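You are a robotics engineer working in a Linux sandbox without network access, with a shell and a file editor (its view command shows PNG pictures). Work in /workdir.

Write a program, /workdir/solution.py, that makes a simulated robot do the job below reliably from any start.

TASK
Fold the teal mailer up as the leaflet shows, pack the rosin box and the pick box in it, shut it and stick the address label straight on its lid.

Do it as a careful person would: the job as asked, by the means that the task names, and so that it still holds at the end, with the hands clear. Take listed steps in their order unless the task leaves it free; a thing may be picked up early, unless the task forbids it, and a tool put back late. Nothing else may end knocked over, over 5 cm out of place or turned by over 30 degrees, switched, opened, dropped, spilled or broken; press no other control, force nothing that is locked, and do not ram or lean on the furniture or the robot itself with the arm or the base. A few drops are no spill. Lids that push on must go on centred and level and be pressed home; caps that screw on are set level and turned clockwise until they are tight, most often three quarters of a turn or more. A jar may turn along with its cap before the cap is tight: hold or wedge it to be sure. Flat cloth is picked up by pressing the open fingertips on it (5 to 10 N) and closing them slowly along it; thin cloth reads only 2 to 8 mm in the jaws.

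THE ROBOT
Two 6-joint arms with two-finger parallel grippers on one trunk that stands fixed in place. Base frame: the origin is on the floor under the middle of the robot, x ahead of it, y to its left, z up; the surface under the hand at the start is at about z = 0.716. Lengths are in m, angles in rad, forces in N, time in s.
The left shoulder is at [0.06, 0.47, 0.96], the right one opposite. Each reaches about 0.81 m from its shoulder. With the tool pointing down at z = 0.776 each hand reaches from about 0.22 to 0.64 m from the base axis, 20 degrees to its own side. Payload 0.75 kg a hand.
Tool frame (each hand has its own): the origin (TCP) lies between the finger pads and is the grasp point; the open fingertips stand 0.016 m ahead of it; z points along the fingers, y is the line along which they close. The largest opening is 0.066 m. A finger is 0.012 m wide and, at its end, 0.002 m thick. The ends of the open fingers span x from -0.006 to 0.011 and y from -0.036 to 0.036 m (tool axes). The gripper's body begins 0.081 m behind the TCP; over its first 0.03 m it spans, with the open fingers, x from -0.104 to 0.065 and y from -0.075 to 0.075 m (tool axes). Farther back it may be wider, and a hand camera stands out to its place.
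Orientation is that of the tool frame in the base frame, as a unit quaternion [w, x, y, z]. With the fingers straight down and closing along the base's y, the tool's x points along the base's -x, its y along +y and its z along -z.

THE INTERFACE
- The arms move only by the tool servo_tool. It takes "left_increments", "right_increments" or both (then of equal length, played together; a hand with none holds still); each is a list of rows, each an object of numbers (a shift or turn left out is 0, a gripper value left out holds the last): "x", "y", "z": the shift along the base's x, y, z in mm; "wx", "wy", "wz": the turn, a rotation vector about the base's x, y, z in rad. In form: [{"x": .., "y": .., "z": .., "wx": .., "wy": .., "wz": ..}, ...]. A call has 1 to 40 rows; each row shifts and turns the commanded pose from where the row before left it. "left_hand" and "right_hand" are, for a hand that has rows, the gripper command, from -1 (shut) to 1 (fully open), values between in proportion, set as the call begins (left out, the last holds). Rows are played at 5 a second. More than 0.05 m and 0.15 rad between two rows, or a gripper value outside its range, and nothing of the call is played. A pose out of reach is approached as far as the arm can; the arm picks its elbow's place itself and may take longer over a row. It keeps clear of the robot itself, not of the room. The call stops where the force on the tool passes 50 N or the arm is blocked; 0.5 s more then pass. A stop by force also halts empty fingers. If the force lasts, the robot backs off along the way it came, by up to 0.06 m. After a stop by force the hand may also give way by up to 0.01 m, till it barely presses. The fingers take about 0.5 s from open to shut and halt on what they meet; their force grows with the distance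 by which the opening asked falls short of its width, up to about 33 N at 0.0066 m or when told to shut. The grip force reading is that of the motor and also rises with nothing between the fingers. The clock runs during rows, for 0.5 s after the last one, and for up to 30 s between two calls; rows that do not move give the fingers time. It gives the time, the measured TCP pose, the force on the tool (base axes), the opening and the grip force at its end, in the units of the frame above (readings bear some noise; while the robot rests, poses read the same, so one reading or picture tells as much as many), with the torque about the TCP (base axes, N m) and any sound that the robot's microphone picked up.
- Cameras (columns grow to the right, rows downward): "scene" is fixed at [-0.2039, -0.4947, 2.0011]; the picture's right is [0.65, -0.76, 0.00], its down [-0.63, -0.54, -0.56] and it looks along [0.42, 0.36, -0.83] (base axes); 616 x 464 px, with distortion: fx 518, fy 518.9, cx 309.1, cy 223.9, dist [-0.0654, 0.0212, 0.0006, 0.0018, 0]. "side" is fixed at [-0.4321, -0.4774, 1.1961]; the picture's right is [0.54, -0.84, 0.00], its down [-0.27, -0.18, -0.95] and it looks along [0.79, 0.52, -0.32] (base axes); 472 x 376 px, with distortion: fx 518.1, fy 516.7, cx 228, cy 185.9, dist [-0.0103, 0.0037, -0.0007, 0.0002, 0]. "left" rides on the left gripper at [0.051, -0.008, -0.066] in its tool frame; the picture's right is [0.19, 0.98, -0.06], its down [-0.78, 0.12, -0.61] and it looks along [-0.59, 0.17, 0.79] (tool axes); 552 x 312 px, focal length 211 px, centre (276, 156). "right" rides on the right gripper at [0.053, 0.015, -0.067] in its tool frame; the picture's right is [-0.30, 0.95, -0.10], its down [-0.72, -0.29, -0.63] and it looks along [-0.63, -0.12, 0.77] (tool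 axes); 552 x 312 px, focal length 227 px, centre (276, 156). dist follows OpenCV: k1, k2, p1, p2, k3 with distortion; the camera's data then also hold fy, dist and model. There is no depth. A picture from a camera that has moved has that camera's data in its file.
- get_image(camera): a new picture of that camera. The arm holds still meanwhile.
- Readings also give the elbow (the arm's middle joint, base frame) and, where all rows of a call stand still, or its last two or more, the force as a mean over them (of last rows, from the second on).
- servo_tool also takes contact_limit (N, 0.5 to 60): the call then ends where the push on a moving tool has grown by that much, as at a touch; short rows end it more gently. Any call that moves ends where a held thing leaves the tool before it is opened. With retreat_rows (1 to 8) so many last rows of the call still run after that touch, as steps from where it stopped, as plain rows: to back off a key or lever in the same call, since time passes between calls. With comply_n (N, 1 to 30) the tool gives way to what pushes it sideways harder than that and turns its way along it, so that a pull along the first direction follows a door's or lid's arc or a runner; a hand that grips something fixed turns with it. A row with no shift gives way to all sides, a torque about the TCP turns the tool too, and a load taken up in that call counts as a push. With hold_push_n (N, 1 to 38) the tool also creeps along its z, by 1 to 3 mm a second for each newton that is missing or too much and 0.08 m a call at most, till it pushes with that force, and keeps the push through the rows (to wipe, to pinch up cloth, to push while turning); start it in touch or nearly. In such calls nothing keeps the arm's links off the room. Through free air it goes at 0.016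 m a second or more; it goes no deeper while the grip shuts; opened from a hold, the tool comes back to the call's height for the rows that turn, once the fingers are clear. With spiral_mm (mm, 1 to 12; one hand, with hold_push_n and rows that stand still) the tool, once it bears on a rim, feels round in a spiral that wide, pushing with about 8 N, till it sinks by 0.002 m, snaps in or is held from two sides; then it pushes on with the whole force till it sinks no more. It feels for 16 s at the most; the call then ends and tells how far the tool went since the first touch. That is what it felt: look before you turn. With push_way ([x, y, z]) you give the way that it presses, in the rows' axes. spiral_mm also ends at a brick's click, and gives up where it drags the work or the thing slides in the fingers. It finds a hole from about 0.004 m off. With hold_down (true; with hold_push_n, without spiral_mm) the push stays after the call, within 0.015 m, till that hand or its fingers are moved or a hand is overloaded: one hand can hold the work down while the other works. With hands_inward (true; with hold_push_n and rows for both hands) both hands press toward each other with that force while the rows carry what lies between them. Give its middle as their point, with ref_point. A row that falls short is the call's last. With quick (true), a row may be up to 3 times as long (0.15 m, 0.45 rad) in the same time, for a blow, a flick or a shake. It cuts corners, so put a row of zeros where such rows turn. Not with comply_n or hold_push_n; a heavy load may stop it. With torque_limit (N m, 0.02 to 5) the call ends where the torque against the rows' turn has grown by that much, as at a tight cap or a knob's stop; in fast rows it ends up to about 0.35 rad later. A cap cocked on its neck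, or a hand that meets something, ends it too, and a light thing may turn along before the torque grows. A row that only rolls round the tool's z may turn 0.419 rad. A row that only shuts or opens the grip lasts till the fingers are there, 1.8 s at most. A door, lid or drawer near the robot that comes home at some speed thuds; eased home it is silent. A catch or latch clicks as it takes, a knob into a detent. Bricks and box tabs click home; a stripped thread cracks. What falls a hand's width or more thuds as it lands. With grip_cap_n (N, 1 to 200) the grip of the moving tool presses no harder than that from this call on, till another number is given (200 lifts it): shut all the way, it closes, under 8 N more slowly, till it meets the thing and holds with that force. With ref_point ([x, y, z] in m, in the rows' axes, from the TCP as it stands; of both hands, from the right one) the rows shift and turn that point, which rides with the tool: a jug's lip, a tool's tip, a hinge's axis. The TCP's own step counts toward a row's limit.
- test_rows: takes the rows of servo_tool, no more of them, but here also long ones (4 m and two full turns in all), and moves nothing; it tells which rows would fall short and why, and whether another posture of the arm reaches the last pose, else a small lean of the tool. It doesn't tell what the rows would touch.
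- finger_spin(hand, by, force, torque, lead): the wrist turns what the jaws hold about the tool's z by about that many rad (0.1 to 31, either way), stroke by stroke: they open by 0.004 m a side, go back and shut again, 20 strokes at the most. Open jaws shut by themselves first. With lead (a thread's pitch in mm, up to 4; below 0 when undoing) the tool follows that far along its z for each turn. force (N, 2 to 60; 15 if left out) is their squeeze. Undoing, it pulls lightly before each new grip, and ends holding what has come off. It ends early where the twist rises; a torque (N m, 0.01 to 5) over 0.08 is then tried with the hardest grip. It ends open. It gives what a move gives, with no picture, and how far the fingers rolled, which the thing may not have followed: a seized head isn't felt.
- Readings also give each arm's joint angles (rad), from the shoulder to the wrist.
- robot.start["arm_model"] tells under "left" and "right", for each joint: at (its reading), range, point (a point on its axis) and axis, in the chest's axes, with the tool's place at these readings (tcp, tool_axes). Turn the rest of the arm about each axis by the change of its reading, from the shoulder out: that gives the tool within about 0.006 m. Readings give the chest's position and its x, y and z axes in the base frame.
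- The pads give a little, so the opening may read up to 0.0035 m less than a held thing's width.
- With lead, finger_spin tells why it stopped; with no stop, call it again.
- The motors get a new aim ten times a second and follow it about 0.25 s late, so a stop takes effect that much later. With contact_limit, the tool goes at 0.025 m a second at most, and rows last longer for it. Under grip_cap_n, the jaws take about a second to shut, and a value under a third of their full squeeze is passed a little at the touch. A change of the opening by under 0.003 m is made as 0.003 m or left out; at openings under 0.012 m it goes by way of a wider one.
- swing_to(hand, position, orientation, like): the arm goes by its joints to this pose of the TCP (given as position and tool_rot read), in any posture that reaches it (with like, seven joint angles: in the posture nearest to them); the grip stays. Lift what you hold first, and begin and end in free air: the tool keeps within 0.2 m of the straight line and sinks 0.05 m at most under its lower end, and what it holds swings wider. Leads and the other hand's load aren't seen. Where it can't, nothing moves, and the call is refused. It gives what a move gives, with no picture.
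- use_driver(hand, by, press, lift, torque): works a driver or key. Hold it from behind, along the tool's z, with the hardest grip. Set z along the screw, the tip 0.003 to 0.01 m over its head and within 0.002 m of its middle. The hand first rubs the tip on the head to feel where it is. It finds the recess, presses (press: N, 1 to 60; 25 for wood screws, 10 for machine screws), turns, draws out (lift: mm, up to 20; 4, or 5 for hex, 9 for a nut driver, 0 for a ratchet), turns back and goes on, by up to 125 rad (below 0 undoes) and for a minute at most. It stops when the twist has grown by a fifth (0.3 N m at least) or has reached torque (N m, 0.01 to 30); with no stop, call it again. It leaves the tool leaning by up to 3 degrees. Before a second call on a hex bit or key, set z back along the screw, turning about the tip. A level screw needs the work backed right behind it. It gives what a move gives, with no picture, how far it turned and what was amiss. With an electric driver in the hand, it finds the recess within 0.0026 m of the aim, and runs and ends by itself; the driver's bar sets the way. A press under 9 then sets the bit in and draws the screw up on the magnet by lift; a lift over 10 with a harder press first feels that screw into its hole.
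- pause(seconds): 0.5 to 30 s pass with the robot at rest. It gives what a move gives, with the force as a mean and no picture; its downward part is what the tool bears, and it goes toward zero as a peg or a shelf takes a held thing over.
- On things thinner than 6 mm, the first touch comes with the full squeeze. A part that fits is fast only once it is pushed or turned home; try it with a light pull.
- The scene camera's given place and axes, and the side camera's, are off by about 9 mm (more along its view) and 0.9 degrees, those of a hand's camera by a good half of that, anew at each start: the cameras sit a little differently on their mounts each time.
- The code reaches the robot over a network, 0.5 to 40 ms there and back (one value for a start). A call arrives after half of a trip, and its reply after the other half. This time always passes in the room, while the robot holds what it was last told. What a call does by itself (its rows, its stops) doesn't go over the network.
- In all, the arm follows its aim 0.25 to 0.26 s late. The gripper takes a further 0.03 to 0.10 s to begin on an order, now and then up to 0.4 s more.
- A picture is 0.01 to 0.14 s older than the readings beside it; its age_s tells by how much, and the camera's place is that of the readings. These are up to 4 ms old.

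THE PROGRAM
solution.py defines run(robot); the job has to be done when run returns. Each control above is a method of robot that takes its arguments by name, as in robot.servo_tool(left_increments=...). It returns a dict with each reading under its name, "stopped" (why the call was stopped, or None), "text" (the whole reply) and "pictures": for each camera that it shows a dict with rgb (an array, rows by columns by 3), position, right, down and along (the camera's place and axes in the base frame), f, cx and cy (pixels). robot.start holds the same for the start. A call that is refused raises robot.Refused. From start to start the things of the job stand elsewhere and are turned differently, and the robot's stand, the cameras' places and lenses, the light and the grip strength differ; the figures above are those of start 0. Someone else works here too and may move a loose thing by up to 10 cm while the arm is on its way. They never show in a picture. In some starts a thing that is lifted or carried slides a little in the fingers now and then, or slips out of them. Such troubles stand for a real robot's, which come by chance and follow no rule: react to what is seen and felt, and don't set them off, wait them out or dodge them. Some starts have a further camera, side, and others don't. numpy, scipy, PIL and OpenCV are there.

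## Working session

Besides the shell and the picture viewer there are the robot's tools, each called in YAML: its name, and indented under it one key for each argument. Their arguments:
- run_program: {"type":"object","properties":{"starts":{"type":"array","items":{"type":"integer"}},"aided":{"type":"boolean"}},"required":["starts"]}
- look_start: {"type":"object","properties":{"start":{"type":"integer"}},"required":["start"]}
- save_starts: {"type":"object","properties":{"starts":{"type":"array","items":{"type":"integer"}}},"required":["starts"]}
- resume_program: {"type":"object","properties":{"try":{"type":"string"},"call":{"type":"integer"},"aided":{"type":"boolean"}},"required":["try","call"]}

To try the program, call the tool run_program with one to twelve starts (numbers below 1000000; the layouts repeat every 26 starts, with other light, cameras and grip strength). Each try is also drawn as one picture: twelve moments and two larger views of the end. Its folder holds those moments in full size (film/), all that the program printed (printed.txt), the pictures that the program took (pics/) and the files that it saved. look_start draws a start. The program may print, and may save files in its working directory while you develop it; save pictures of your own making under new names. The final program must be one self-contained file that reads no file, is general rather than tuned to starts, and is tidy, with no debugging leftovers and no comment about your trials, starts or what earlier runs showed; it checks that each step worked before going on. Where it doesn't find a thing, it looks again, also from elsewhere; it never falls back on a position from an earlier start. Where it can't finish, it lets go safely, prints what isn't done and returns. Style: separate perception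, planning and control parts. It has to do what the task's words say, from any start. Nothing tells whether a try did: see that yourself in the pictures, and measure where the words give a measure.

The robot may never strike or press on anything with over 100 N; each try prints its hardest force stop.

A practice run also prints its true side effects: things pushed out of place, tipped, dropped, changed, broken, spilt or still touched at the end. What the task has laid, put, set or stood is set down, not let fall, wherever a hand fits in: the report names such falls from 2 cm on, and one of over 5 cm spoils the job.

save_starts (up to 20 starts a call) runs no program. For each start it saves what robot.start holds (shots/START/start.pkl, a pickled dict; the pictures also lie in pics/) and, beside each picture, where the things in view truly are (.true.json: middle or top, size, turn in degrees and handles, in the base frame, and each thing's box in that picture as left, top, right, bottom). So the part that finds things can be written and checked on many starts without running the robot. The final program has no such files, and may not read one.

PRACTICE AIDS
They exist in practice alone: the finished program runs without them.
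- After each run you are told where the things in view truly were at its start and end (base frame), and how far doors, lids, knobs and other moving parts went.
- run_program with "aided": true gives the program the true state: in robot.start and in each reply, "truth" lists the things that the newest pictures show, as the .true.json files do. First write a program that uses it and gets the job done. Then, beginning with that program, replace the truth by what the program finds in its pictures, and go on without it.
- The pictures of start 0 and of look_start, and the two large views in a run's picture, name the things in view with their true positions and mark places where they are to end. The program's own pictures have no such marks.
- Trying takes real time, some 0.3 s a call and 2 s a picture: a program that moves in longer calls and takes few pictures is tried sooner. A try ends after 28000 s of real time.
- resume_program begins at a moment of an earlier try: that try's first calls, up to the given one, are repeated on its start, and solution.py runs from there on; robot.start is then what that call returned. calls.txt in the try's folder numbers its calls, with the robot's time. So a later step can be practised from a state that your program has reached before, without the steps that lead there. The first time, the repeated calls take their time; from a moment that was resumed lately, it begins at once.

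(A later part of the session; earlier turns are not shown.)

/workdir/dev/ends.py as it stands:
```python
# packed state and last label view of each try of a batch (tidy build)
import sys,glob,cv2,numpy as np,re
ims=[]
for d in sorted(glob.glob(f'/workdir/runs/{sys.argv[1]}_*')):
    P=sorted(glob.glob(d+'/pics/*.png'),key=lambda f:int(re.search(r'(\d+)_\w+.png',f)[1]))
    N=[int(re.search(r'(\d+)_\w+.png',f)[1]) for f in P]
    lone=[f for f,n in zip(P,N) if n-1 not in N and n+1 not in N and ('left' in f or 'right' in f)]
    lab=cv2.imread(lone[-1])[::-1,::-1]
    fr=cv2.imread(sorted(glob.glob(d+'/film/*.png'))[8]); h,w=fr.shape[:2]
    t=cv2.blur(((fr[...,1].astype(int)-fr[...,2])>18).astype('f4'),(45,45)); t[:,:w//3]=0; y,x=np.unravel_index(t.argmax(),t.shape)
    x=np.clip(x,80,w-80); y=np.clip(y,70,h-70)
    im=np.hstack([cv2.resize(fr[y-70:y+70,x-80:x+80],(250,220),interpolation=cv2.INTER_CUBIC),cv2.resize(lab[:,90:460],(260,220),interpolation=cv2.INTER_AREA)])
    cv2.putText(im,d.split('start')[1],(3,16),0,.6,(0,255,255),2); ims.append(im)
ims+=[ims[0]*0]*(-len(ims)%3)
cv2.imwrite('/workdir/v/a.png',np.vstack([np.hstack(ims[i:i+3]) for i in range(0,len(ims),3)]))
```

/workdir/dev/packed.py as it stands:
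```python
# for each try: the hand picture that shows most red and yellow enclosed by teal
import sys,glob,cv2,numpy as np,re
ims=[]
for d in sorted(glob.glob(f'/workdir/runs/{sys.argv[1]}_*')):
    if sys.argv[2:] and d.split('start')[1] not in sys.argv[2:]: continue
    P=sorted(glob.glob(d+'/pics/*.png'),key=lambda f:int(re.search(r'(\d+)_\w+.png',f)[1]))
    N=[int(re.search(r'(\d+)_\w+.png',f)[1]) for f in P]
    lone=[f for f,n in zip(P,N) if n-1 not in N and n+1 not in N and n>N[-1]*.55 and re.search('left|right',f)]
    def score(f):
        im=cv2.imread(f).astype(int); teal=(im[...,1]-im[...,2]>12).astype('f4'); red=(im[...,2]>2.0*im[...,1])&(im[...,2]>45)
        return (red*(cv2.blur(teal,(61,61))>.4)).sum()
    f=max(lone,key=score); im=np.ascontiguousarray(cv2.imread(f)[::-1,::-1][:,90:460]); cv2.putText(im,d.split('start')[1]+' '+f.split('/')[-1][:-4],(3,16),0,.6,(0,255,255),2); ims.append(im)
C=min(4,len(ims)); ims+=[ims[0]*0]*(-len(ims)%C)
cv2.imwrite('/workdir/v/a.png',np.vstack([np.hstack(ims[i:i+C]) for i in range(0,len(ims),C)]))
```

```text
truly, at the end (base frame, m): address label middle [0.388, -0.018, 0.794], turned -91.0 degrees; teal mailer left wall top middle [0.385, 0.09, 0.794], turned to 93.1 degrees (shut 90.0, open 0.0); teal mailer right wall top middle [0.387, -0.09, 0.794], turned to 93.3 degrees (shut 90.0, open 0.0); label feeder middle [0.374, -0.36, 0.767], turned -89.0 degrees; teal mailer left outer wall middle [0.385, 0.094, 0.763], turned to 89.6 degrees (shut 90.0, open 0.0); teal mailer left inner wall middle [0.385, 0.087, 0.763], turned to 86.3 degrees (shut 90.0, open 0.0); teal mailer left lid wing middle [0.386, 0.081, 0.769], turned to 92.5 degrees (shut 90.0, open 0.0); teal mailer right outer wall middle [0.387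, -0.093, 0.763], turned to 89.6 degrees (shut 90.0, open 0.0); teal mailer right inner wall middle [0.387, -0.086, 0.763], turned to 86.0 degrees (shut 90.0, open 0.0); teal mailer right lid wing middle [0.388, -0.081, 0.769], turned to 92.0 degrees (shut 90.0, open 0.0); teal mailer lid middle [0.386, 0.0, 0.792], turned to 91.5 degrees (shut 90.0, open 0.0); teal mailer front wall middle [0.331, -0.001, 0.762], turned to 89.4 degrees (shut 90.0, open 0.0); mailer leaflet middle [0.575, 0.49, 0.862], turned -78.0 degrees
truly, parts that move: teal mailer right back ear turns from 90 (shut) to 0 (open) degrees: 0 at the start, -29.4 to 163.6 on the way, 89.5 at the end; teal mailer right outer wall turns from 90 (shut) to 0 (open) degrees: -0 at the start, -0.1 to 90.4 on the way, 89.6 at the end; teal mailer left back ear turns from 90 (shut) to 0 (open) degrees: 0 at the start, -31.5 to 166.7 on the way, 89.5 at the end; teal mailer right lid wing turns from 90 (shut) to 0 (open) degrees: 0 at the start, -14.7 to 165.2 on the way, 92 at the end; teal mailer right wall top turns from 90 (shut) to 0 (open) degrees: 0 at the start, -0.3 to 98.5 on the way, 93.3 at the end; teal mailer left inner wall turns from 90 (shut) to 0 (open) degrees: 0 at the start, 0 to 112.2 on the way, 86.3 at the end; teal mailer left lid wing turns from 90 (shut) to 0 (open) degrees: 0 at the start, -11.7 to 165.2 on the way, 92.5 at the end; teal mailer right inner wall turns from 90 (shut) to 0 (open) degrees: 0 at the start, 0 to 112.1 on the way, 86 at the end
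Done: the mailer is folded, packed, shut and labelled.

start 349: the program ran to its end; ended at 1295 s after 632 calls; force stops 0; side effects: none; picture: runs/121_start349/film.png
truly, at the start (base frame, m): teal mailer middle [0.294, -0.059, 0.724], turned -71.0 degrees; rosin box middle [0.319, 0.177, 0.733], turned -129.0 degrees; teal mailer inside top [0.298, -0.057, 0.726], turned -71.0 degrees; pick box middle [0.415, 0.198, 0.733], turned 173.0 degrees; address label middle [0.317, -0.439, 0.798], turned -86.0 degrees; teal mailer right outer wall middle [0.334, -0.177, 0.724], turned to -0.0 degrees (shut 90.0, open 0.0); teal mailer right wall top middle [0.345, -0.21, 0.724], turned to 0.0 degrees (shut 90.0, open 0.0); teal mailer right back ear middle [0.41, -0.14, 0.724], turned to 0.0 degrees (shut 90.0, open 0.0); teal mailer right inner wall middle [0.356, -0.243, 0.724], turned to 0.0 degrees (shut 90.0, open 0.0); teal mailer left back ear middle [0.338, 0.076, 0.724], turned to 0.0 degrees (shut 90.0, open 0.0); teal mailer right front ear middle [0.251, -0.193, 0.724], turned to -0.0 degrees (shut 90.0, open 0.0); teal mailer left lid wing middle [0.421, 0.095, 0.724], turned to 0.0 degrees (shut 90.0, open 0.0); teal mailer right lid wing middle [0.489, -0.104, 0.724], turned to 0.0 degrees (shut 90.0, open 0.0); teal mailer left outer wall middle [0.254, 0.06, 0.724], turned to -0.0 degrees (shut 90.0, open 0.0); teal mailer left wall top middle [0.243, 0.093, 0.724], turned to 0.0 degrees (shut 90.0, open 0.0); teal mailer back wall middle [0.376, -0.031, 0.724], turned to -0.0 degrees (shut 90.0, open 0.0)
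truly, at the end (base frame, m): address label middle [0.39, -0.02, 0.787], turned -89.0 degrees; teal mailer left wall top middle [0.386, 0.09, 0.787], turned to 93.1 degrees (shut 90.0, open 0.0); teal mailer right wall top middle [0.387, -0.091, 0.787], turned to 93.1 degrees (shut 90.0, open 0.0); teal mailer left outer wall middle [0.386, 0.093, 0.756], turned to 89.6 degrees (shut 90.0, open 0.0); teal mailer right outer wall middle [0.387, -0.094, 0.756], turned to 89.6 degrees (shut 90.0, open 0.0); teal mailer left inner wall middle [0.386, 0.086, 0.756], turned to 86.2 degrees (shut 90.0, open 0.0); teal mailer left lid wing middle [0.387, 0.081, 0.762], turned to 92.5 degrees (shut 90.0, open 0.0); teal mailer right inner wall middle [0.387, -0.087, 0.756], turned to 86.2 degrees (shut 90.0, open 0.0); teal mailer right lid wing middle [0.388, -0.082, 0.762], turned to 92.1 degrees (shut 90.0, open 0.0); label feeder middle [0.357, -0.437, 0.76], turned -86.0 degrees; teal mailer lid middle [0.387, 0.0, 0.785], turned to 91.5 degrees (shut 90.0, open 0.0); teal mailer front wall middle [0.332, -0.001, 0.756], turned to 89.4 degrees (shut 90.0, open 0.0); mailer leaflet middle [0.663, 0.429, 0.855], turned -97.0 degrees
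truly, parts that move: teal mailer right outer wall turns from 90 (shut) to 0 (open) degrees: -0 at the start, -0.1 to 90.5 on the way, 89.6 at the end; teal mailer right wall top turns from 90 (shut) to 0 (open) degrees: 0 at the start, -0.5 to 94.8 on the way, 93.1 at the end; teal mailer right back ear turns from 90 (shut) to 0 (open) degrees: 0 at the start, -31.5 to 165.6 on the way, 89.5 at the end; teal mailer right inner wall turns from 90 (shut) to 0 (open) degrees: 0 at the start, -0.1 to 119 on the way, 86.2 at the end; teal mailer left back ear turns from 90 (shut) to 0 (open) degrees: 0 at the start, -34.2 to 165.8 on the way, 89.5 at the end; teal mailer right front ear turns from 90 (shut) to 0 (open) degrees: -0 at the start, -28 to 166.3 on the way, 89.5 at the end; teal mailer left lid wing turns from 90 (shut) to 0 (open) degrees: 0 at the start, -1.3 to 166.2 on the way, 92.5 at the end; teal mailer right lid wing turns from 90 (shut) to 0 (open) degrees: 0 at the start, -14.8 to 165.7 on the way, 92.1 at the end
Done: the mailer is folded, packed, shut and labelled.

start 353: the program ran to its end; ended at 1517 s after 744 calls; force stops 1, the hardest at 50 N; side effects: none; picture: runs/121_start353/film.png
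truly, at the start (base frame, m): teal mailer middle [0.317, 0.053, 0.721], turned -80.0 degrees; rosin box middle [0.318, 0.337, 0.731], turned -92.0 degrees; teal mailer inside top [0.321, 0.054, 0.722], turned -80.0 degrees; pick box middle [0.402, 0.335, 0.73], turned -68.0 degrees; address label middle [0.465, -0.295, 0.794], turned -60.0 degrees; teal mailer right outer wall middle [0.339, -0.07, 0.721], turned to -0.0 degrees (shut 90.0, open 0.0); teal mailer right back ear middle [0.42, -0.044, 0.721], turned to 0.0 degrees (shut 90.0, open 0.0); teal mailer right wall top middle [0.345, -0.104, 0.721], turned to 0.0 degrees (shut 90.0, open 0.0); teal mailer right inner wall middle [0.351, -0.138, 0.721], turned to 0.0 degrees (shut 90.0, open 0.0); teal mailer back wall middle [0.402, 0.068, 0.721], turned to -0.0 degrees (shut 90.0, open 0.0); teal mailer right front ear middle [0.255, -0.073, 0.721], turned to -0.0 degrees (shut 90.0, open 0.0); teal mailer left back ear middle [0.38, 0.18, 0.721], turned to 0.0 degrees (shut 90.0, open 0.0); teal mailer front wall middle [0.233, 0.038, 0.721], turned to 0.0 degrees (shut 90.0, open 0.0); teal mailer right lid wing middle [0.503, -0.02, 0.721], turned to 0.0 degrees (shut 90.0, open 0.0); teal mailer left wall top middle [0.289, 0.211, 0.721], turned to 0.0 degrees (shut 90.0, open 0.0); teal mailer left inner wall middle [0.283, 0.244, 0.721], turned to 0.0 degrees (shut 90.0, open 0.0)
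truly, at the end (base frame, m): address label middle [0.366, 0.031, 0.783], turned -93.0 degrees; teal mailer left wall top middle [0.367, 0.138, 0.783], turned to 93.1 degrees (shut 90.0, open 0.0); teal mailer right wall top middle [0.362, -0.042, 0.783], turned to 93.4 degrees (shut 90.0, open 0.0); teal mailer left outer wall middle [0.367, 0.141, 0.752], turned to 89.6 degrees (shut 90.0, open 0.0); teal mailer right outer wall middle [0.362, -0.046, 0.752], turned to 89.6 degrees (shut 90.0, open 0.0); teal mailer left inner wall middle [0.367, 0.134, 0.752], turned to 86.3 degrees (shut 90.0, open 0.0); teal mailer left lid wing middle [0.368, 0.129, 0.758], turned to 92.3 degrees (shut 90.0, open 0.0); teal mailer right inner wall middle [0.362, -0.038, 0.752], turned to 85.9 degrees (shut 90.0, open 0.0); teal mailer right lid wing middle [0.364, -0.032, 0.758], turned to 94.2 degrees (shut 90.0, open 0.0); teal mailer lid middle [0.365, 0.048, 0.781], turned to 91.5 degrees (shut 90.0, open 0.0); teal mailer front wall middle [0.31, 0.049, 0.752], turned to 89.4 degrees (shut 90.0, open 0.0); label feeder middle [0.5, -0.275, 0.757], turned -60.0 degrees; teal mailer back wall middle [0.418, 0.047, 0.752], turned to 91.0 degrees (shut 90.0, open 0.0); mailer leaflet middle [0.568, 0.617, 0.852], turned -88.0 degrees
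truly, parts that move: teal mailer right outer wall turns from 90 (shut) to 0 (open) degrees: -0 at the start, -0.1 to 90.5 on the way, 89.6 at the end; teal mailer right back ear turns from 90 (shut) to 0 (open) degrees: 0 at the start, -33.2 to 164.8 on the way, 89.5 at the end; teal mailer right wall top turns from 90 (shut) to 0 (open) degrees: 0 at the start, -0.2 to 95 on the way, 93.4 at the end; teal mailer right inner wall turns from 90 (shut) to 0 (open) degrees: 0 at the start, 0 to 119.3 on the way, 85.9 at the end; teal mailer back wall turns from 90 (shut) to 0 (open) degrees: -0 at the start, -0 to 149.4 on the way, 91 at the end; teal mailer right front ear turns from 90 (shut) to 0 (open) degrees: -0 at the start, -34.2 to 167 on the way, 89.5 at the end; teal mailer left back ear turns from 90 (shut) to 0 (open) degrees: 0 at the start, -31 to 166.6 on the way, 89.5 at the end; teal mailer front wall turns from 90 (shut) to 0 (open) degrees: 0 at the start, 0 to 150 on the way, 89.4 at the end
A try to raise the back wall went wrong: the back crease is at -2 degrees.
A try to raise the back wall went wrong: the back crease is at 17 degrees.
Done: the mailer is folded, packed, shut and labelled.

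start 354: the program ran to its end; ended at 1405 s after 674 calls; force stops 0; side effects: none; picture: runs/121_start354/film.png
truly, at the start (base frame, m): teal mailer middle [0.231, -0.013, 0.719], turned -82.0 degrees; rosin box middle [0.252, 0.286, 0.73], turned -102.0 degrees; teal mailer inside top [0.235, -0.013, 0.721], turned -82.0 degrees; pick box middle [0.386, 0.302, 0.728], turned -65.0 degrees; address label middle [0.385, -0.311, 0.793], turned -92.0 degrees; teal mailer right back ear middle [0.33, -0.115, 0.719], turned to 0.0 degrees (shut 90.0, open 0.0); teal mailer right outer wall middle [0.248, -0.137, 0.719], turned to -0.0 degrees (shut 90.0, open 0.0); teal mailer right lid wing middle [0.413, -0.095, 0.719], turned to 0.0 degrees (shut 90.0, open 0.0); teal mailer right wall top middle [0.253, -0.172, 0.719], turned to 0.0 degrees (shut 90.0, open 0.0); teal mailer left back ear middle [0.299, 0.11, 0.719], turned to 0.0 degrees (shut 90.0, open 0.0); teal mailer right inner wall middle [0.257, -0.206, 0.719], turned to 0.0 degrees (shut 90.0, open 0.0); teal mailer left lid wing middle [0.385, 0.113, 0.719], turned to 0.0 degrees (shut 90.0, open 0.0); teal mailer back wall middle [0.316, -0.002, 0.719], turned to -0.0 degrees (shut 90.0, open 0.0); teal mailer left wall top middle [0.21, 0.145, 0.719], turned to 0.0 degrees (shut 90.0, open 0.0); teal mailer left outer wall middle [0.215, 0.11, 0.719], turned to -0.0 degrees (shut 90.0, open 0.0); teal mailer left inner wall middle [0.205, 0.179, 0.719], turned to 0.0 degrees (shut 90.0, open 0.0)
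truly, at the end (base frame, m): address label middle [0.363, 0.018, 0.782], turned -88.0 degrees; teal mailer left wall top middle [0.36, 0.126, 0.782], turned to 93.1 degrees (shut 90.0, open 0.0); teal mailer right wall top middle [0.364, -0.054, 0.782], turned to 93.4 degrees (shut 90.0, open 0.0); teal mailer left outer wall middle [0.36, 0.129, 0.751], turned to 89.6 degrees (shut 90.0, open 0.0); teal mailer right outer wall middle [0.364, -0.058, 0.751], turned to 89.6 degrees (shut 90.0, open 0.0); teal mailer left inner wall middle [0.36, 0.122, 0.751], turned to 86.3 degrees (shut 90.0, open 0.0); teal mailer right inner wall middle [0.364, -0.051, 0.751], turned to 85.9 degrees (shut 90.0, open 0.0); teal mailer right lid wing middle [0.365, -0.045, 0.757], turned to 92.9 degrees (shut 90.0, open 0.0); teal mailer left lid wing middle [0.361, 0.115, 0.757], turned to 95.6 degrees (shut 90.0, open 0.0); label feeder middle [0.425, -0.312, 0.755], turned -92.0 degrees; teal mailer lid middle [0.362, 0.036, 0.78], turned to 91.5 degrees (shut 90.0, open 0.0); teal mailer front wall middle [0.308, 0.034, 0.751], turned to 89.4 degrees (shut 90.0, open 0.0); teal mailer back wall middle [0.415, 0.037, 0.751], turned to 91.0 degrees (shut 90.0, open 0.0); mailer leaflet middle [0.555, 0.497, 0.851], turned -92.0 degrees
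truly, parts that move: teal mailer right back ear turns from 90 (shut) to 0 (open) degrees: 0 at the start, -30.7 to 166.6 on the way, 89.5 at the end; teal mailer right outer wall turns from 90 (shut) to 0 (open) degrees: -0 at the start, -0.1 to 90.5 on the way, 89.6 at the end; teal mailer right lid wing turns from 90 (shut) to 0 (open) degrees: 0 at the start, -14.2 to 166.1 on the way, 92.9 at the end; teal mailer right wall top turns from 90 (shut) to 0 (open) degrees: 0 at the start, -0.2 to 98.4 on the way, 93.4 at the end; teal mailer left back ear turns from 90 (shut) to 0 (open) degrees: 0 at the start, -31.9 to 165.5 on the way, 89.5 at the end; teal mailer right inner wall turns from 90 (shut) to 0 (open) degrees: 0 at the start, 0 to 118.6 on the way, 85.9 at the end; teal mailer left lid wing turns from 90 (shut) to 0 (open) degrees: 0 at the start, -1.4 to 172 on the way, 95.6 at the end; teal mailer back wall turns from 90 (shut) to 0 (open) degrees: -0 at the start, -0 to 149.1 on the way, 91 at the end
Done: the mailer is folded, packed, shut and labelled.

start 356: the program ran to its end; ended at 1218 s after 597 calls; force stops 0; side effects: none; picture: runs/121_start356/film.png
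truly, at the start (base frame, m): teal mailer middle [0.282, 0.036, 0.713], turned -102.0 degrees; rosin box middle [0.249, 0.34, 0.723], turned -72.0 degrees; teal mailer inside top [0.286, 0.036, 0.714], turned -102.0 degrees; pick box middle [0.372, 0.293, 0.721], turned 106.0 degrees; address label middle [0.269, -0.323, 0.786], turned -83.0 degrees; teal mailer left inner wall middle [0.324, 0.226, 0.713], turned to 0.0 degrees (shut 90.0, open 0.0); teal mailer left wall top middle [0.316, 0.193, 0.713], turned to 0.0 degrees (shut 90.0, open 0.0); teal mailer left outer wall middle [0.309, 0.159, 0.713], turned to -0.0 degrees (shut 90.0, open 0.0); teal mailer left back ear middle [0.389, 0.13, 0.713], turned to 0.0 degrees (shut 90.0, open 0.0); teal mailer left front ear middle [0.224, 0.165, 0.713], turned to -0.0 degrees (shut 90.0, open 0.0); teal mailer right outer wall middle [0.256, -0.086, 0.713], turned to -0.0 degrees (shut 90.0, open 0.0); teal mailer left lid wing middle [0.47, 0.103, 0.713], turned to 0.0 degrees (shut 90.0, open 0.0); teal mailer right back ear middle [0.34, -0.093, 0.713], turned to 0.0 degrees (shut 90.0, open 0.0); teal mailer right wall top middle [0.248, -0.12, 0.713], turned to 0.0 degrees (shut 90.0, open 0.0); teal mailer right inner wall middle [0.241, -0.153, 0.713], turned to 0.0 degrees (shut 90.0, open 0.0); teal mailer back wall middle [0.366, 0.018, 0.713], turned to -0.0 degrees (shut 90.0, open 0.0)
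truly, at the end (base frame, m): address label middle [0.388, 0.007, 0.775], turned -90.0 degrees; label feeder middle [0.325, -0.317, 0.749], turned -76.0 degrees; teal mailer left wall top middle [0.389, 0.113, 0.775], turned to 93.1 degrees (shut 90.0, open 0.0); teal mailer right wall top middle [0.386, -0.068, 0.775], turned to 93.7 degrees (shut 90.0, open 0.0); teal mailer left outer wall middle [0.389, 0.116, 0.744], turned to 89.6 degrees (shut 90.0, open 0.0); teal mailer right outer wall middle [0.386, -0.071, 0.744], turned to 89.6 degrees (shut 90.0, open 0.0); teal mailer left inner wall middle [0.389, 0.109, 0.744], turned to 86.2 degrees (shut 90.0, open 0.0); teal mailer left lid wing middle [0.39, 0.104, 0.75], turned to 91.8 degrees (shut 90.0, open 0.0); teal mailer right inner wall middle [0.386, -0.064, 0.744], turned to 85.6 degrees (shut 90.0, open 0.0); teal mailer right lid wing middle [0.387, -0.058, 0.75], turned to 94.0 degrees (shut 90.0, open 0.0); teal mailer lid middle [0.388, 0.023, 0.773], turned to 91.5 degrees (shut 90.0, open 0.0); teal mailer front wall middle [0.333, 0.024, 0.744], turned to 89.4 degrees (shut 90.0, open 0.0); teal mailer back wall middle [0.441, 0.021, 0.744], turned to 91.0 degrees (shut 90.0, open 0.0); mailer leaflet middle [0.611, 0.446, 0.844], turned -75.0 degrees
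truly, parts that move: teal mailer left inner wall turns from 90 (shut) to 0 (open) degrees: 0 at the start, -0.1 to 117.9 on the way, 86.2 at the end; teal mailer left wall top turns from 90 (shut) to 0 (open) degrees: 0 at the start, -0.3 to 95 on the way, 93.1 at the end; teal mailer left outer wall turns from 90 (shut) to 0 (open) degrees: -0 at the start, -0.1 to 90.9 on the way, 89.6 at the end; teal mailer left back ear turns from 90 (shut) to 0 (open) degrees: 0 at the start, -34.4 to 166.3 on the way, 89.5 at the end; teal mailer left front ear turns from 90 (shut) to 0 (open) degrees: -0 at the start, -49 to 165.5 on the way, 89.8 at the end; teal mailer right outer wall turns from 90 (shut) to 0 (open) degrees: -0 at the start, -0.1 to 90.5 on the way, 89.6 at the end; teal mailer left lid wing turns from 90 (shut) to 0 (open) degrees: 0 at the start, -14.9 to 165.1 on the way, 91.8 at the end; teal mailer right back ear turns from 90 (shut) to 0 (open) degrees: 0 at the start, -32.6 to 165.4 on the way, 89.6 at the end
Done: the mailer is folded, packed, shut and labelled.

start 361: the program ran to its end; ended at 1278 s after 629 calls; force stops 0; side effects: none; picture: runs/121_start361/film.png
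truly, at the start (base frame, m): teal mailer middle [0.343, 0.006, 0.727], turned -114.0 degrees; rosin box middle [0.415, 0.316, 0.736], turned -117.0 degrees; teal mailer inside top [0.346, 0.005, 0.728], turned -114.0 degrees; pick box middle [0.513, 0.281, 0.735], turned 27.0 degrees; address label middle [0.234, -0.259, 0.801], turned -119.0 degrees; teal mailer left inner wall middle [0.421, 0.184, 0.727], turned to 0.0 degrees (shut 90.0, open 0.0); teal mailer left front ear middle [0.312, 0.144, 0.727], turned to -0.0 degrees (shut 90.0, open 0.0); teal mailer left wall top middle [0.407, 0.153, 0.727], turned to 0.0 degrees (shut 90.0, open 0.0); teal mailer left outer wall middle [0.393, 0.121, 0.727], turned to -0.0 degrees (shut 90.0, open 0.0); teal mailer left back ear middle [0.466, 0.076, 0.727], turned to 0.0 degrees (shut 90.0, open 0.0); teal mailer front wall middle [0.265, 0.041, 0.727], turned to 0.0 degrees (shut 90.0, open 0.0); teal mailer right outer wall middle [0.292, -0.108, 0.727], turned to -0.0 degrees (shut 90.0, open 0.0); teal mailer right front ear middle [0.22, -0.064, 0.727], turned to -0.0 degrees (shut 90.0, open 0.0); teal mailer right wall top middle [0.278, -0.14, 0.727], turned to 0.0 degrees (shut 90.0, open 0.0); teal mailer right inner wall middle [0.264, -0.171, 0.727], turned to 0.0 degrees (shut 90.0, open 0.0); teal mailer right back ear middle [0.373, -0.132, 0.727], turned to 0.0 degrees (shut 90.0, open 0.0)
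truly, at the end (base frame, m): address label middle [0.401, 0.0, 0.79], turned -90.0 degrees; label feeder middle [0.269, -0.281, 0.763], turned -118.0 degrees; teal mailer right wall top middle [0.402, -0.073, 0.79], turned to 93.3 degrees (shut 90.0, open 0.0); teal mailer left wall top middle [0.401, 0.107, 0.79], turned to 93.2 degrees (shut 90.0, open 0.0); teal mailer right outer wall middle [0.402, -0.077, 0.759], turned to 89.6 degrees (shut 90.0, open 0.0); teal mailer left outer wall middle [0.401, 0.11, 0.759], turned to 89.6 degrees (shut 90.0, open 0.0); teal mailer right inner wall middle [0.402, -0.07, 0.759], turned to 86.0 degrees (shut 90.0, open 0.0); teal mailer right lid wing middle [0.403, -0.064, 0.765], turned to 92.6 degrees (shut 90.0, open 0.0); teal mailer left inner wall middle [0.401, 0.103, 0.759], turned to 86.1 degrees (shut 90.0, open 0.0); teal mailer left lid wing middle [0.403, 0.098, 0.765], turned to 92.4 degrees (shut 90.0, open 0.0); teal mailer lid middle [0.402, 0.017, 0.788], turned to 91.5 degrees (shut 90.0, open 0.0); teal mailer front wall middle [0.347, 0.017, 0.758], turned to 89.4 degrees (shut 90.0, open 0.0); teal mailer back wall middle [0.455, 0.017, 0.759], turned to 91.0 degrees (shut 90.0, open 0.0); mailer leaflet middle [0.747, 0.341, 0.858], turned -98.0 degrees
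truly, parts that move: teal mailer left inner wall turns from 90 (shut) to 0 (open) degrees: 0 at the start, -0.1 to 119.1 on the way, 86.1 at the end; teal mailer left front ear turns from 90 (shut) to 0 (open) degrees: -0 at the start, -19.2 to 166.6 on the way, 89.7 at the end; teal mailer left wall top turns from 90 (shut) to 0 (open) degrees: 0 at the start, -0.1 to 95.1 on the way, 93.2 at the end; teal mailer left outer wall turns from 90 (shut) to 0 (open) degrees: -0 at the start, -0.1 to 91.7 on the way, 89.6 at the end; teal mailer left back ear turns from 90 (shut) to 0 (open) degrees: 0 at the start, -34.1 to 165.9 on the way, 89.5 at the end; teal mailer front wall turns from 90 (shut) to 0 (open) degrees: 0 at the start, 0 to 145.1 on the way, 89.4 at the end; teal mailer right outer wall turns from 90 (shut) to 0 (open) degrees: -0 at the start, -0.1 to 90.5 on the way, 89.6 at the end; teal mailer right front ear turns from 90 (shut) to 0 (open) degrees: -0 at the start, -19.2 to 163.2 on the way, 89.5 at the end
Done: the mailer is folded, packed, shut and labelled.

start 362: the program ran to its end; ended at 1348 s after 655 calls; force stops 0; side effects: none; picture: runs/121_start362/film.png
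truly, at the start (base frame, m): teal mailer middle [0.315, -0.035, 0.729], turned -116.0 degrees; rosin box middle [0.33, 0.259, 0.738], turned -90.0 degrees; teal mailer inside top [0.319, -0.036, 0.73], turned -116.0 degrees; pick box middle [0.422, 0.28, 0.738], turned 9.0 degrees; address label middle [0.341, -0.385, 0.802], turned -74.0 degrees; teal mailer left front ear middle [0.291, 0.105, 0.729], turned to -0.0 degrees (shut 90.0, open 0.0); teal mailer left wall top middle [0.386, 0.109, 0.729], turned to 0.0 degrees (shut 90.0, open 0.0); teal mailer left outer wall middle [0.371, 0.077, 0.729], turned to -0.0 degrees (shut 90.0, open 0.0); teal mailer left inner wall middle [0.402, 0.139, 0.729], turned to 0.0 degrees (shut 90.0, open 0.0); teal mailer right outer wall middle [0.259, -0.146, 0.729], turned to -0.0 degrees (shut 90.0, open 0.0); teal mailer left back ear middle [0.441, 0.03, 0.729], turned to 0.0 degrees (shut 90.0, open 0.0); teal mailer right front ear middle [0.189, -0.099, 0.729], turned to -0.0 degrees (shut 90.0, open 0.0); teal mailer front wall middle [0.239, 0.003, 0.729], turned to 0.0 degrees (shut 90.0, open 0.0); teal mailer right wall top middle [0.244, -0.178, 0.729], turned to 0.0 degrees (shut 90.0, open 0.0); teal mailer right back ear middle [0.34, -0.174, 0.729], turned to 0.0 degrees (shut 90.0, open 0.0); teal mailer back wall middle [0.392, -0.073, 0.729], turned to -0.0 degrees (shut 90.0, open 0.0)
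truly, at the end (base frame, m): address label middle [0.403, -0.012, 0.792], turned -89.0 degrees; teal mailer left wall top middle [0.401, 0.099, 0.792], turned to 93.5 degrees (shut 90.0, open 0.0); teal mailer right wall top middle [0.404, -0.082, 0.792], turned to 93.5 degrees (shut 90.0, open 0.0); teal mailer left outer wall middle [0.401, 0.102, 0.761], turned to 89.6 degrees (shut 90.0, open 0.0); teal mailer right outer wall middle [0.404, -0.085, 0.761], turned to 89.6 degrees (shut 90.0, open 0.0); teal mailer left inner wall middle [0.401, 0.095, 0.761], turned to 85.8 degrees (shut 90.0, open 0.0); teal mailer right inner wall middle [0.404, -0.078, 0.761], turned to 85.8 degrees (shut 90.0, open 0.0); teal mailer left lid wing middle [0.402, 0.089, 0.766], turned to 92.4 degrees (shut 90.0, open 0.0); label feeder middle [0.38, -0.374, 0.765], turned -74.0 degrees; teal mailer right lid wing middle [0.405, -0.073, 0.766], turned to 92.0 degrees (shut 90.0, open 0.0); teal mailer lid middle [0.403, 0.008, 0.79], turned to 91.5 degrees (shut 90.0, open 0.0); teal mailer front wall middle [0.348, 0.007, 0.76], turned to 89.4 degrees (shut 90.0, open 0.0); teal mailer back wall middle [0.456, 0.009, 0.761], turned to 91.0 degrees (shut 90.0, open 0.0); mailer leaflet middle [0.638, 0.4, 0.86], turned -95.0 degrees
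truly, parts that move: teal mailer left front ear turns from 90 (shut) to 0 (open) degrees: -0 at the start, -39 to 165.5 on the way, 90.1 at the end; teal mailer left wall top turns from 90 (shut) to 0 (open) degrees: 0 at the start, -0.6 to 95.1 on the way, 93.5 at the end; teal mailer left outer wall turns from 90 (shut) to 0 (open) degrees: -0 at the start, -0.1 to 90.8 on the way, 89.6 at the end; teal mailer left inner wall turns from 90 (shut) to 0 (open) degrees: 0 at the start, 0 to 113.4 on the way, 85.8 at the end; teal mailer right outer wall turns from 90 (shut) to 0 (open) degrees: -0 at the start, -0.1 to 90.4 on the way, 89.6 at the end; teal mailer left back ear turns from 90 (shut) to 0 (open) degrees: 0 at the start, -33.1 to 166 on the way, 89.5 at the end; teal mailer right front ear turns from 90 (shut) to 0 (open) degrees: -0 at the start, -39 to 166.4 on the way, 89.6 at the end; teal mailer front wall turns from 90 (shut) to 0 (open) degrees: 0 at the start, 0 to 151.2 on the way, 89.4 at the end
Done: the mailer is folded, packed, shut and labelled.
```

```bash
cd /workdir && cmp solution.py runs/121_start362/solution.py && echo "solution.py is the file that ran" && cp -r src /tmp/src_bak15; python3 dev/packed.py 121 && python3 -c "
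import cv2; im=cv2.imread('v/a.png'); cv2.imwrite('v/b.png',cv2.resize(im,None,fx=.7,fy=.7,interpolation=cv2.INTER_AREA))" && python3 dev/ends.py 121 && python3 - <<'E'
import numpy as np
# start: label yaw, left outer wall xy, right outer wall xy (true end states from the run's reply)
R={338:(-90,398,98,397,-89),339:(-87,394,103,399,-84),342:(-90,388,94,389,-93),343:(-89,379,95,381,-92),346:(-89,398,107,398,-80),347:(-91,385,94,387,-93),
349:(-89,386,93,387,-94),353:(-93,367,141,362,-46),354:(-88,360,129,364,-58),356:(-90,389,116,386,-71),361:(-90,401,110,402,-77),362:(-89,401,102,404,-85)}
print({n:round(float(y-np.degrees(np.arctan2(d-b,c-a))),1) for n,(y,a,b,c,d) in R.items()})
E
grep -niE "start [0-9]|trial|earlier run|debug|pickle|open\(|truth" solution.py | head
```

```text
solution.py is the file that ran
{338: 0.3, 339: 1.5, 342: -0.3, 343: 0.4, 346: 1.0, 347: -1.6, 349: 0.7, 353: -1.5, 354: 0.8, 356: 0.9, 361: -0.3, 362: 0.1}
687:        before, trials = (self.state, self.cov), []
695:            trials.append(((0.95 if guess else 1) * good - sought / 3 + 4000 * teal, self.state, self.cov))
696:        _, self.state, self.cov = max(trials, key=lambda trial: trial[0])
```

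View /workdir/v/b.png

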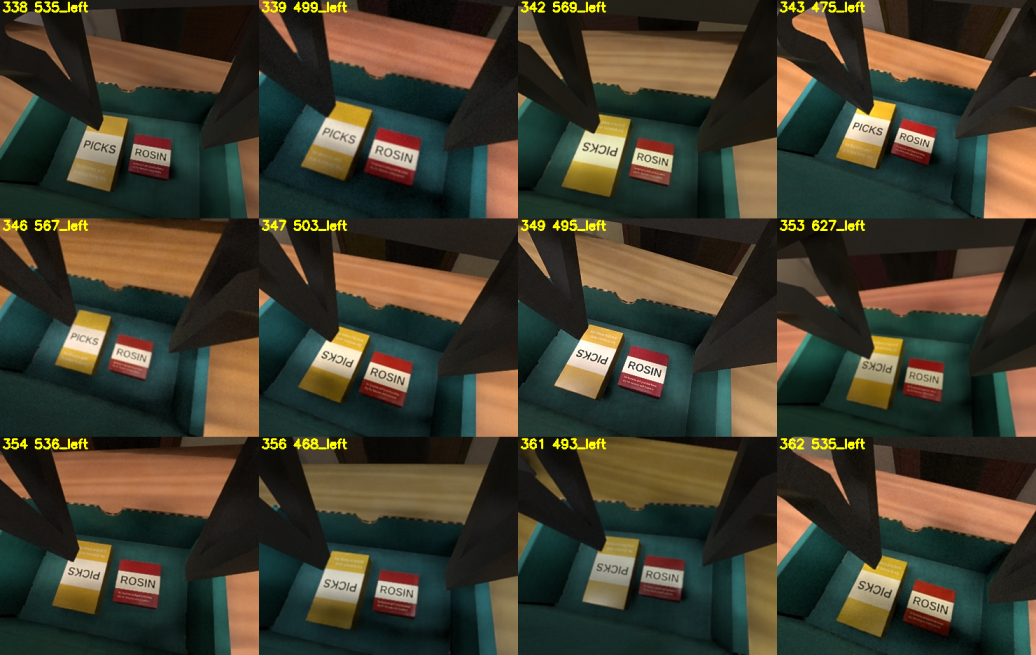

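View /workdir/v/a.png

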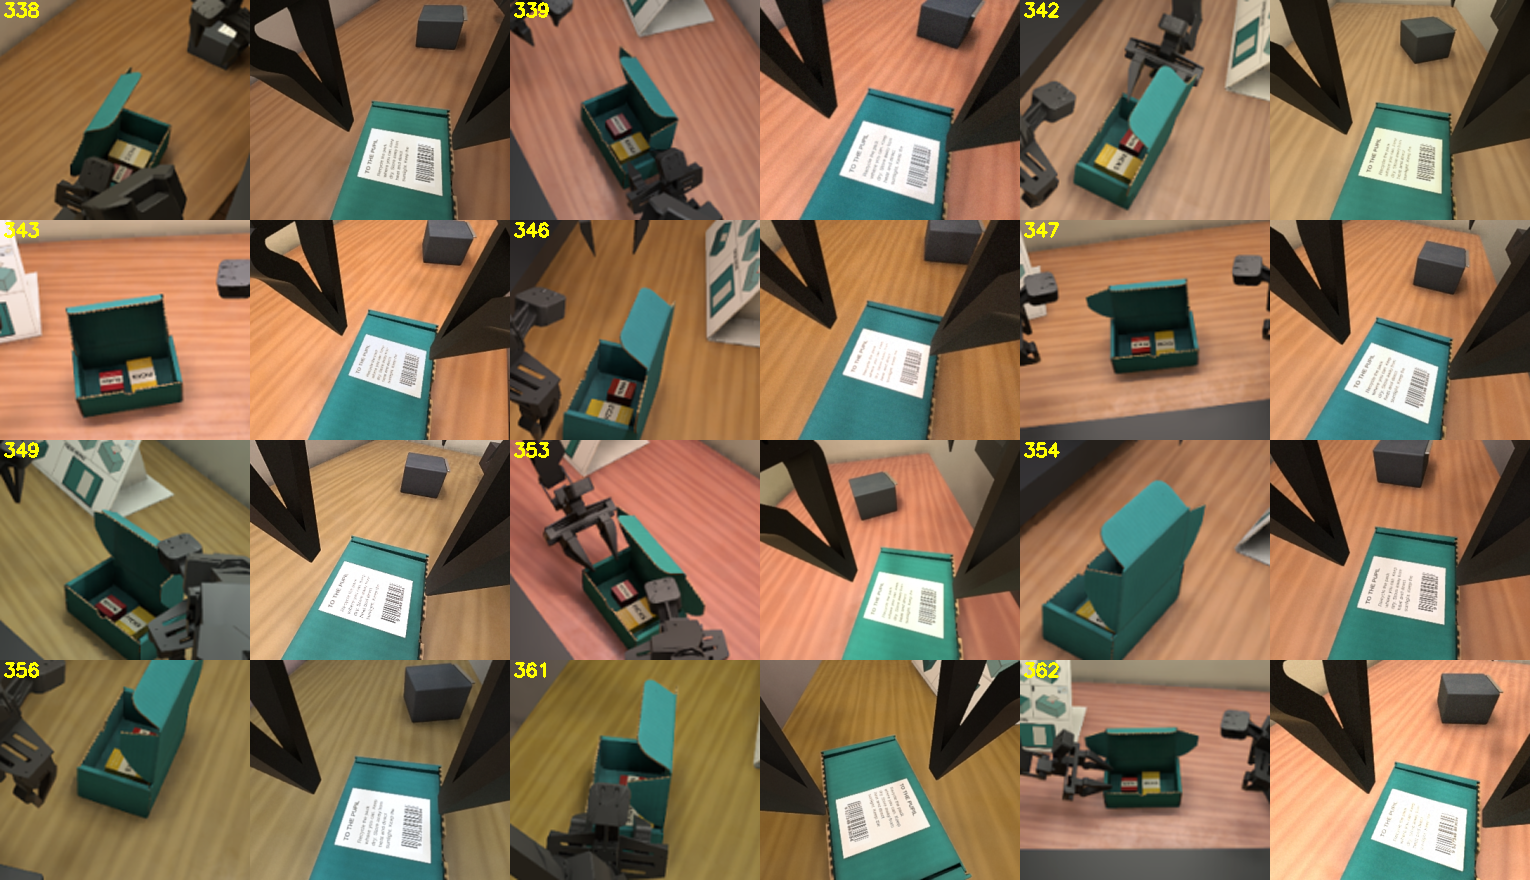

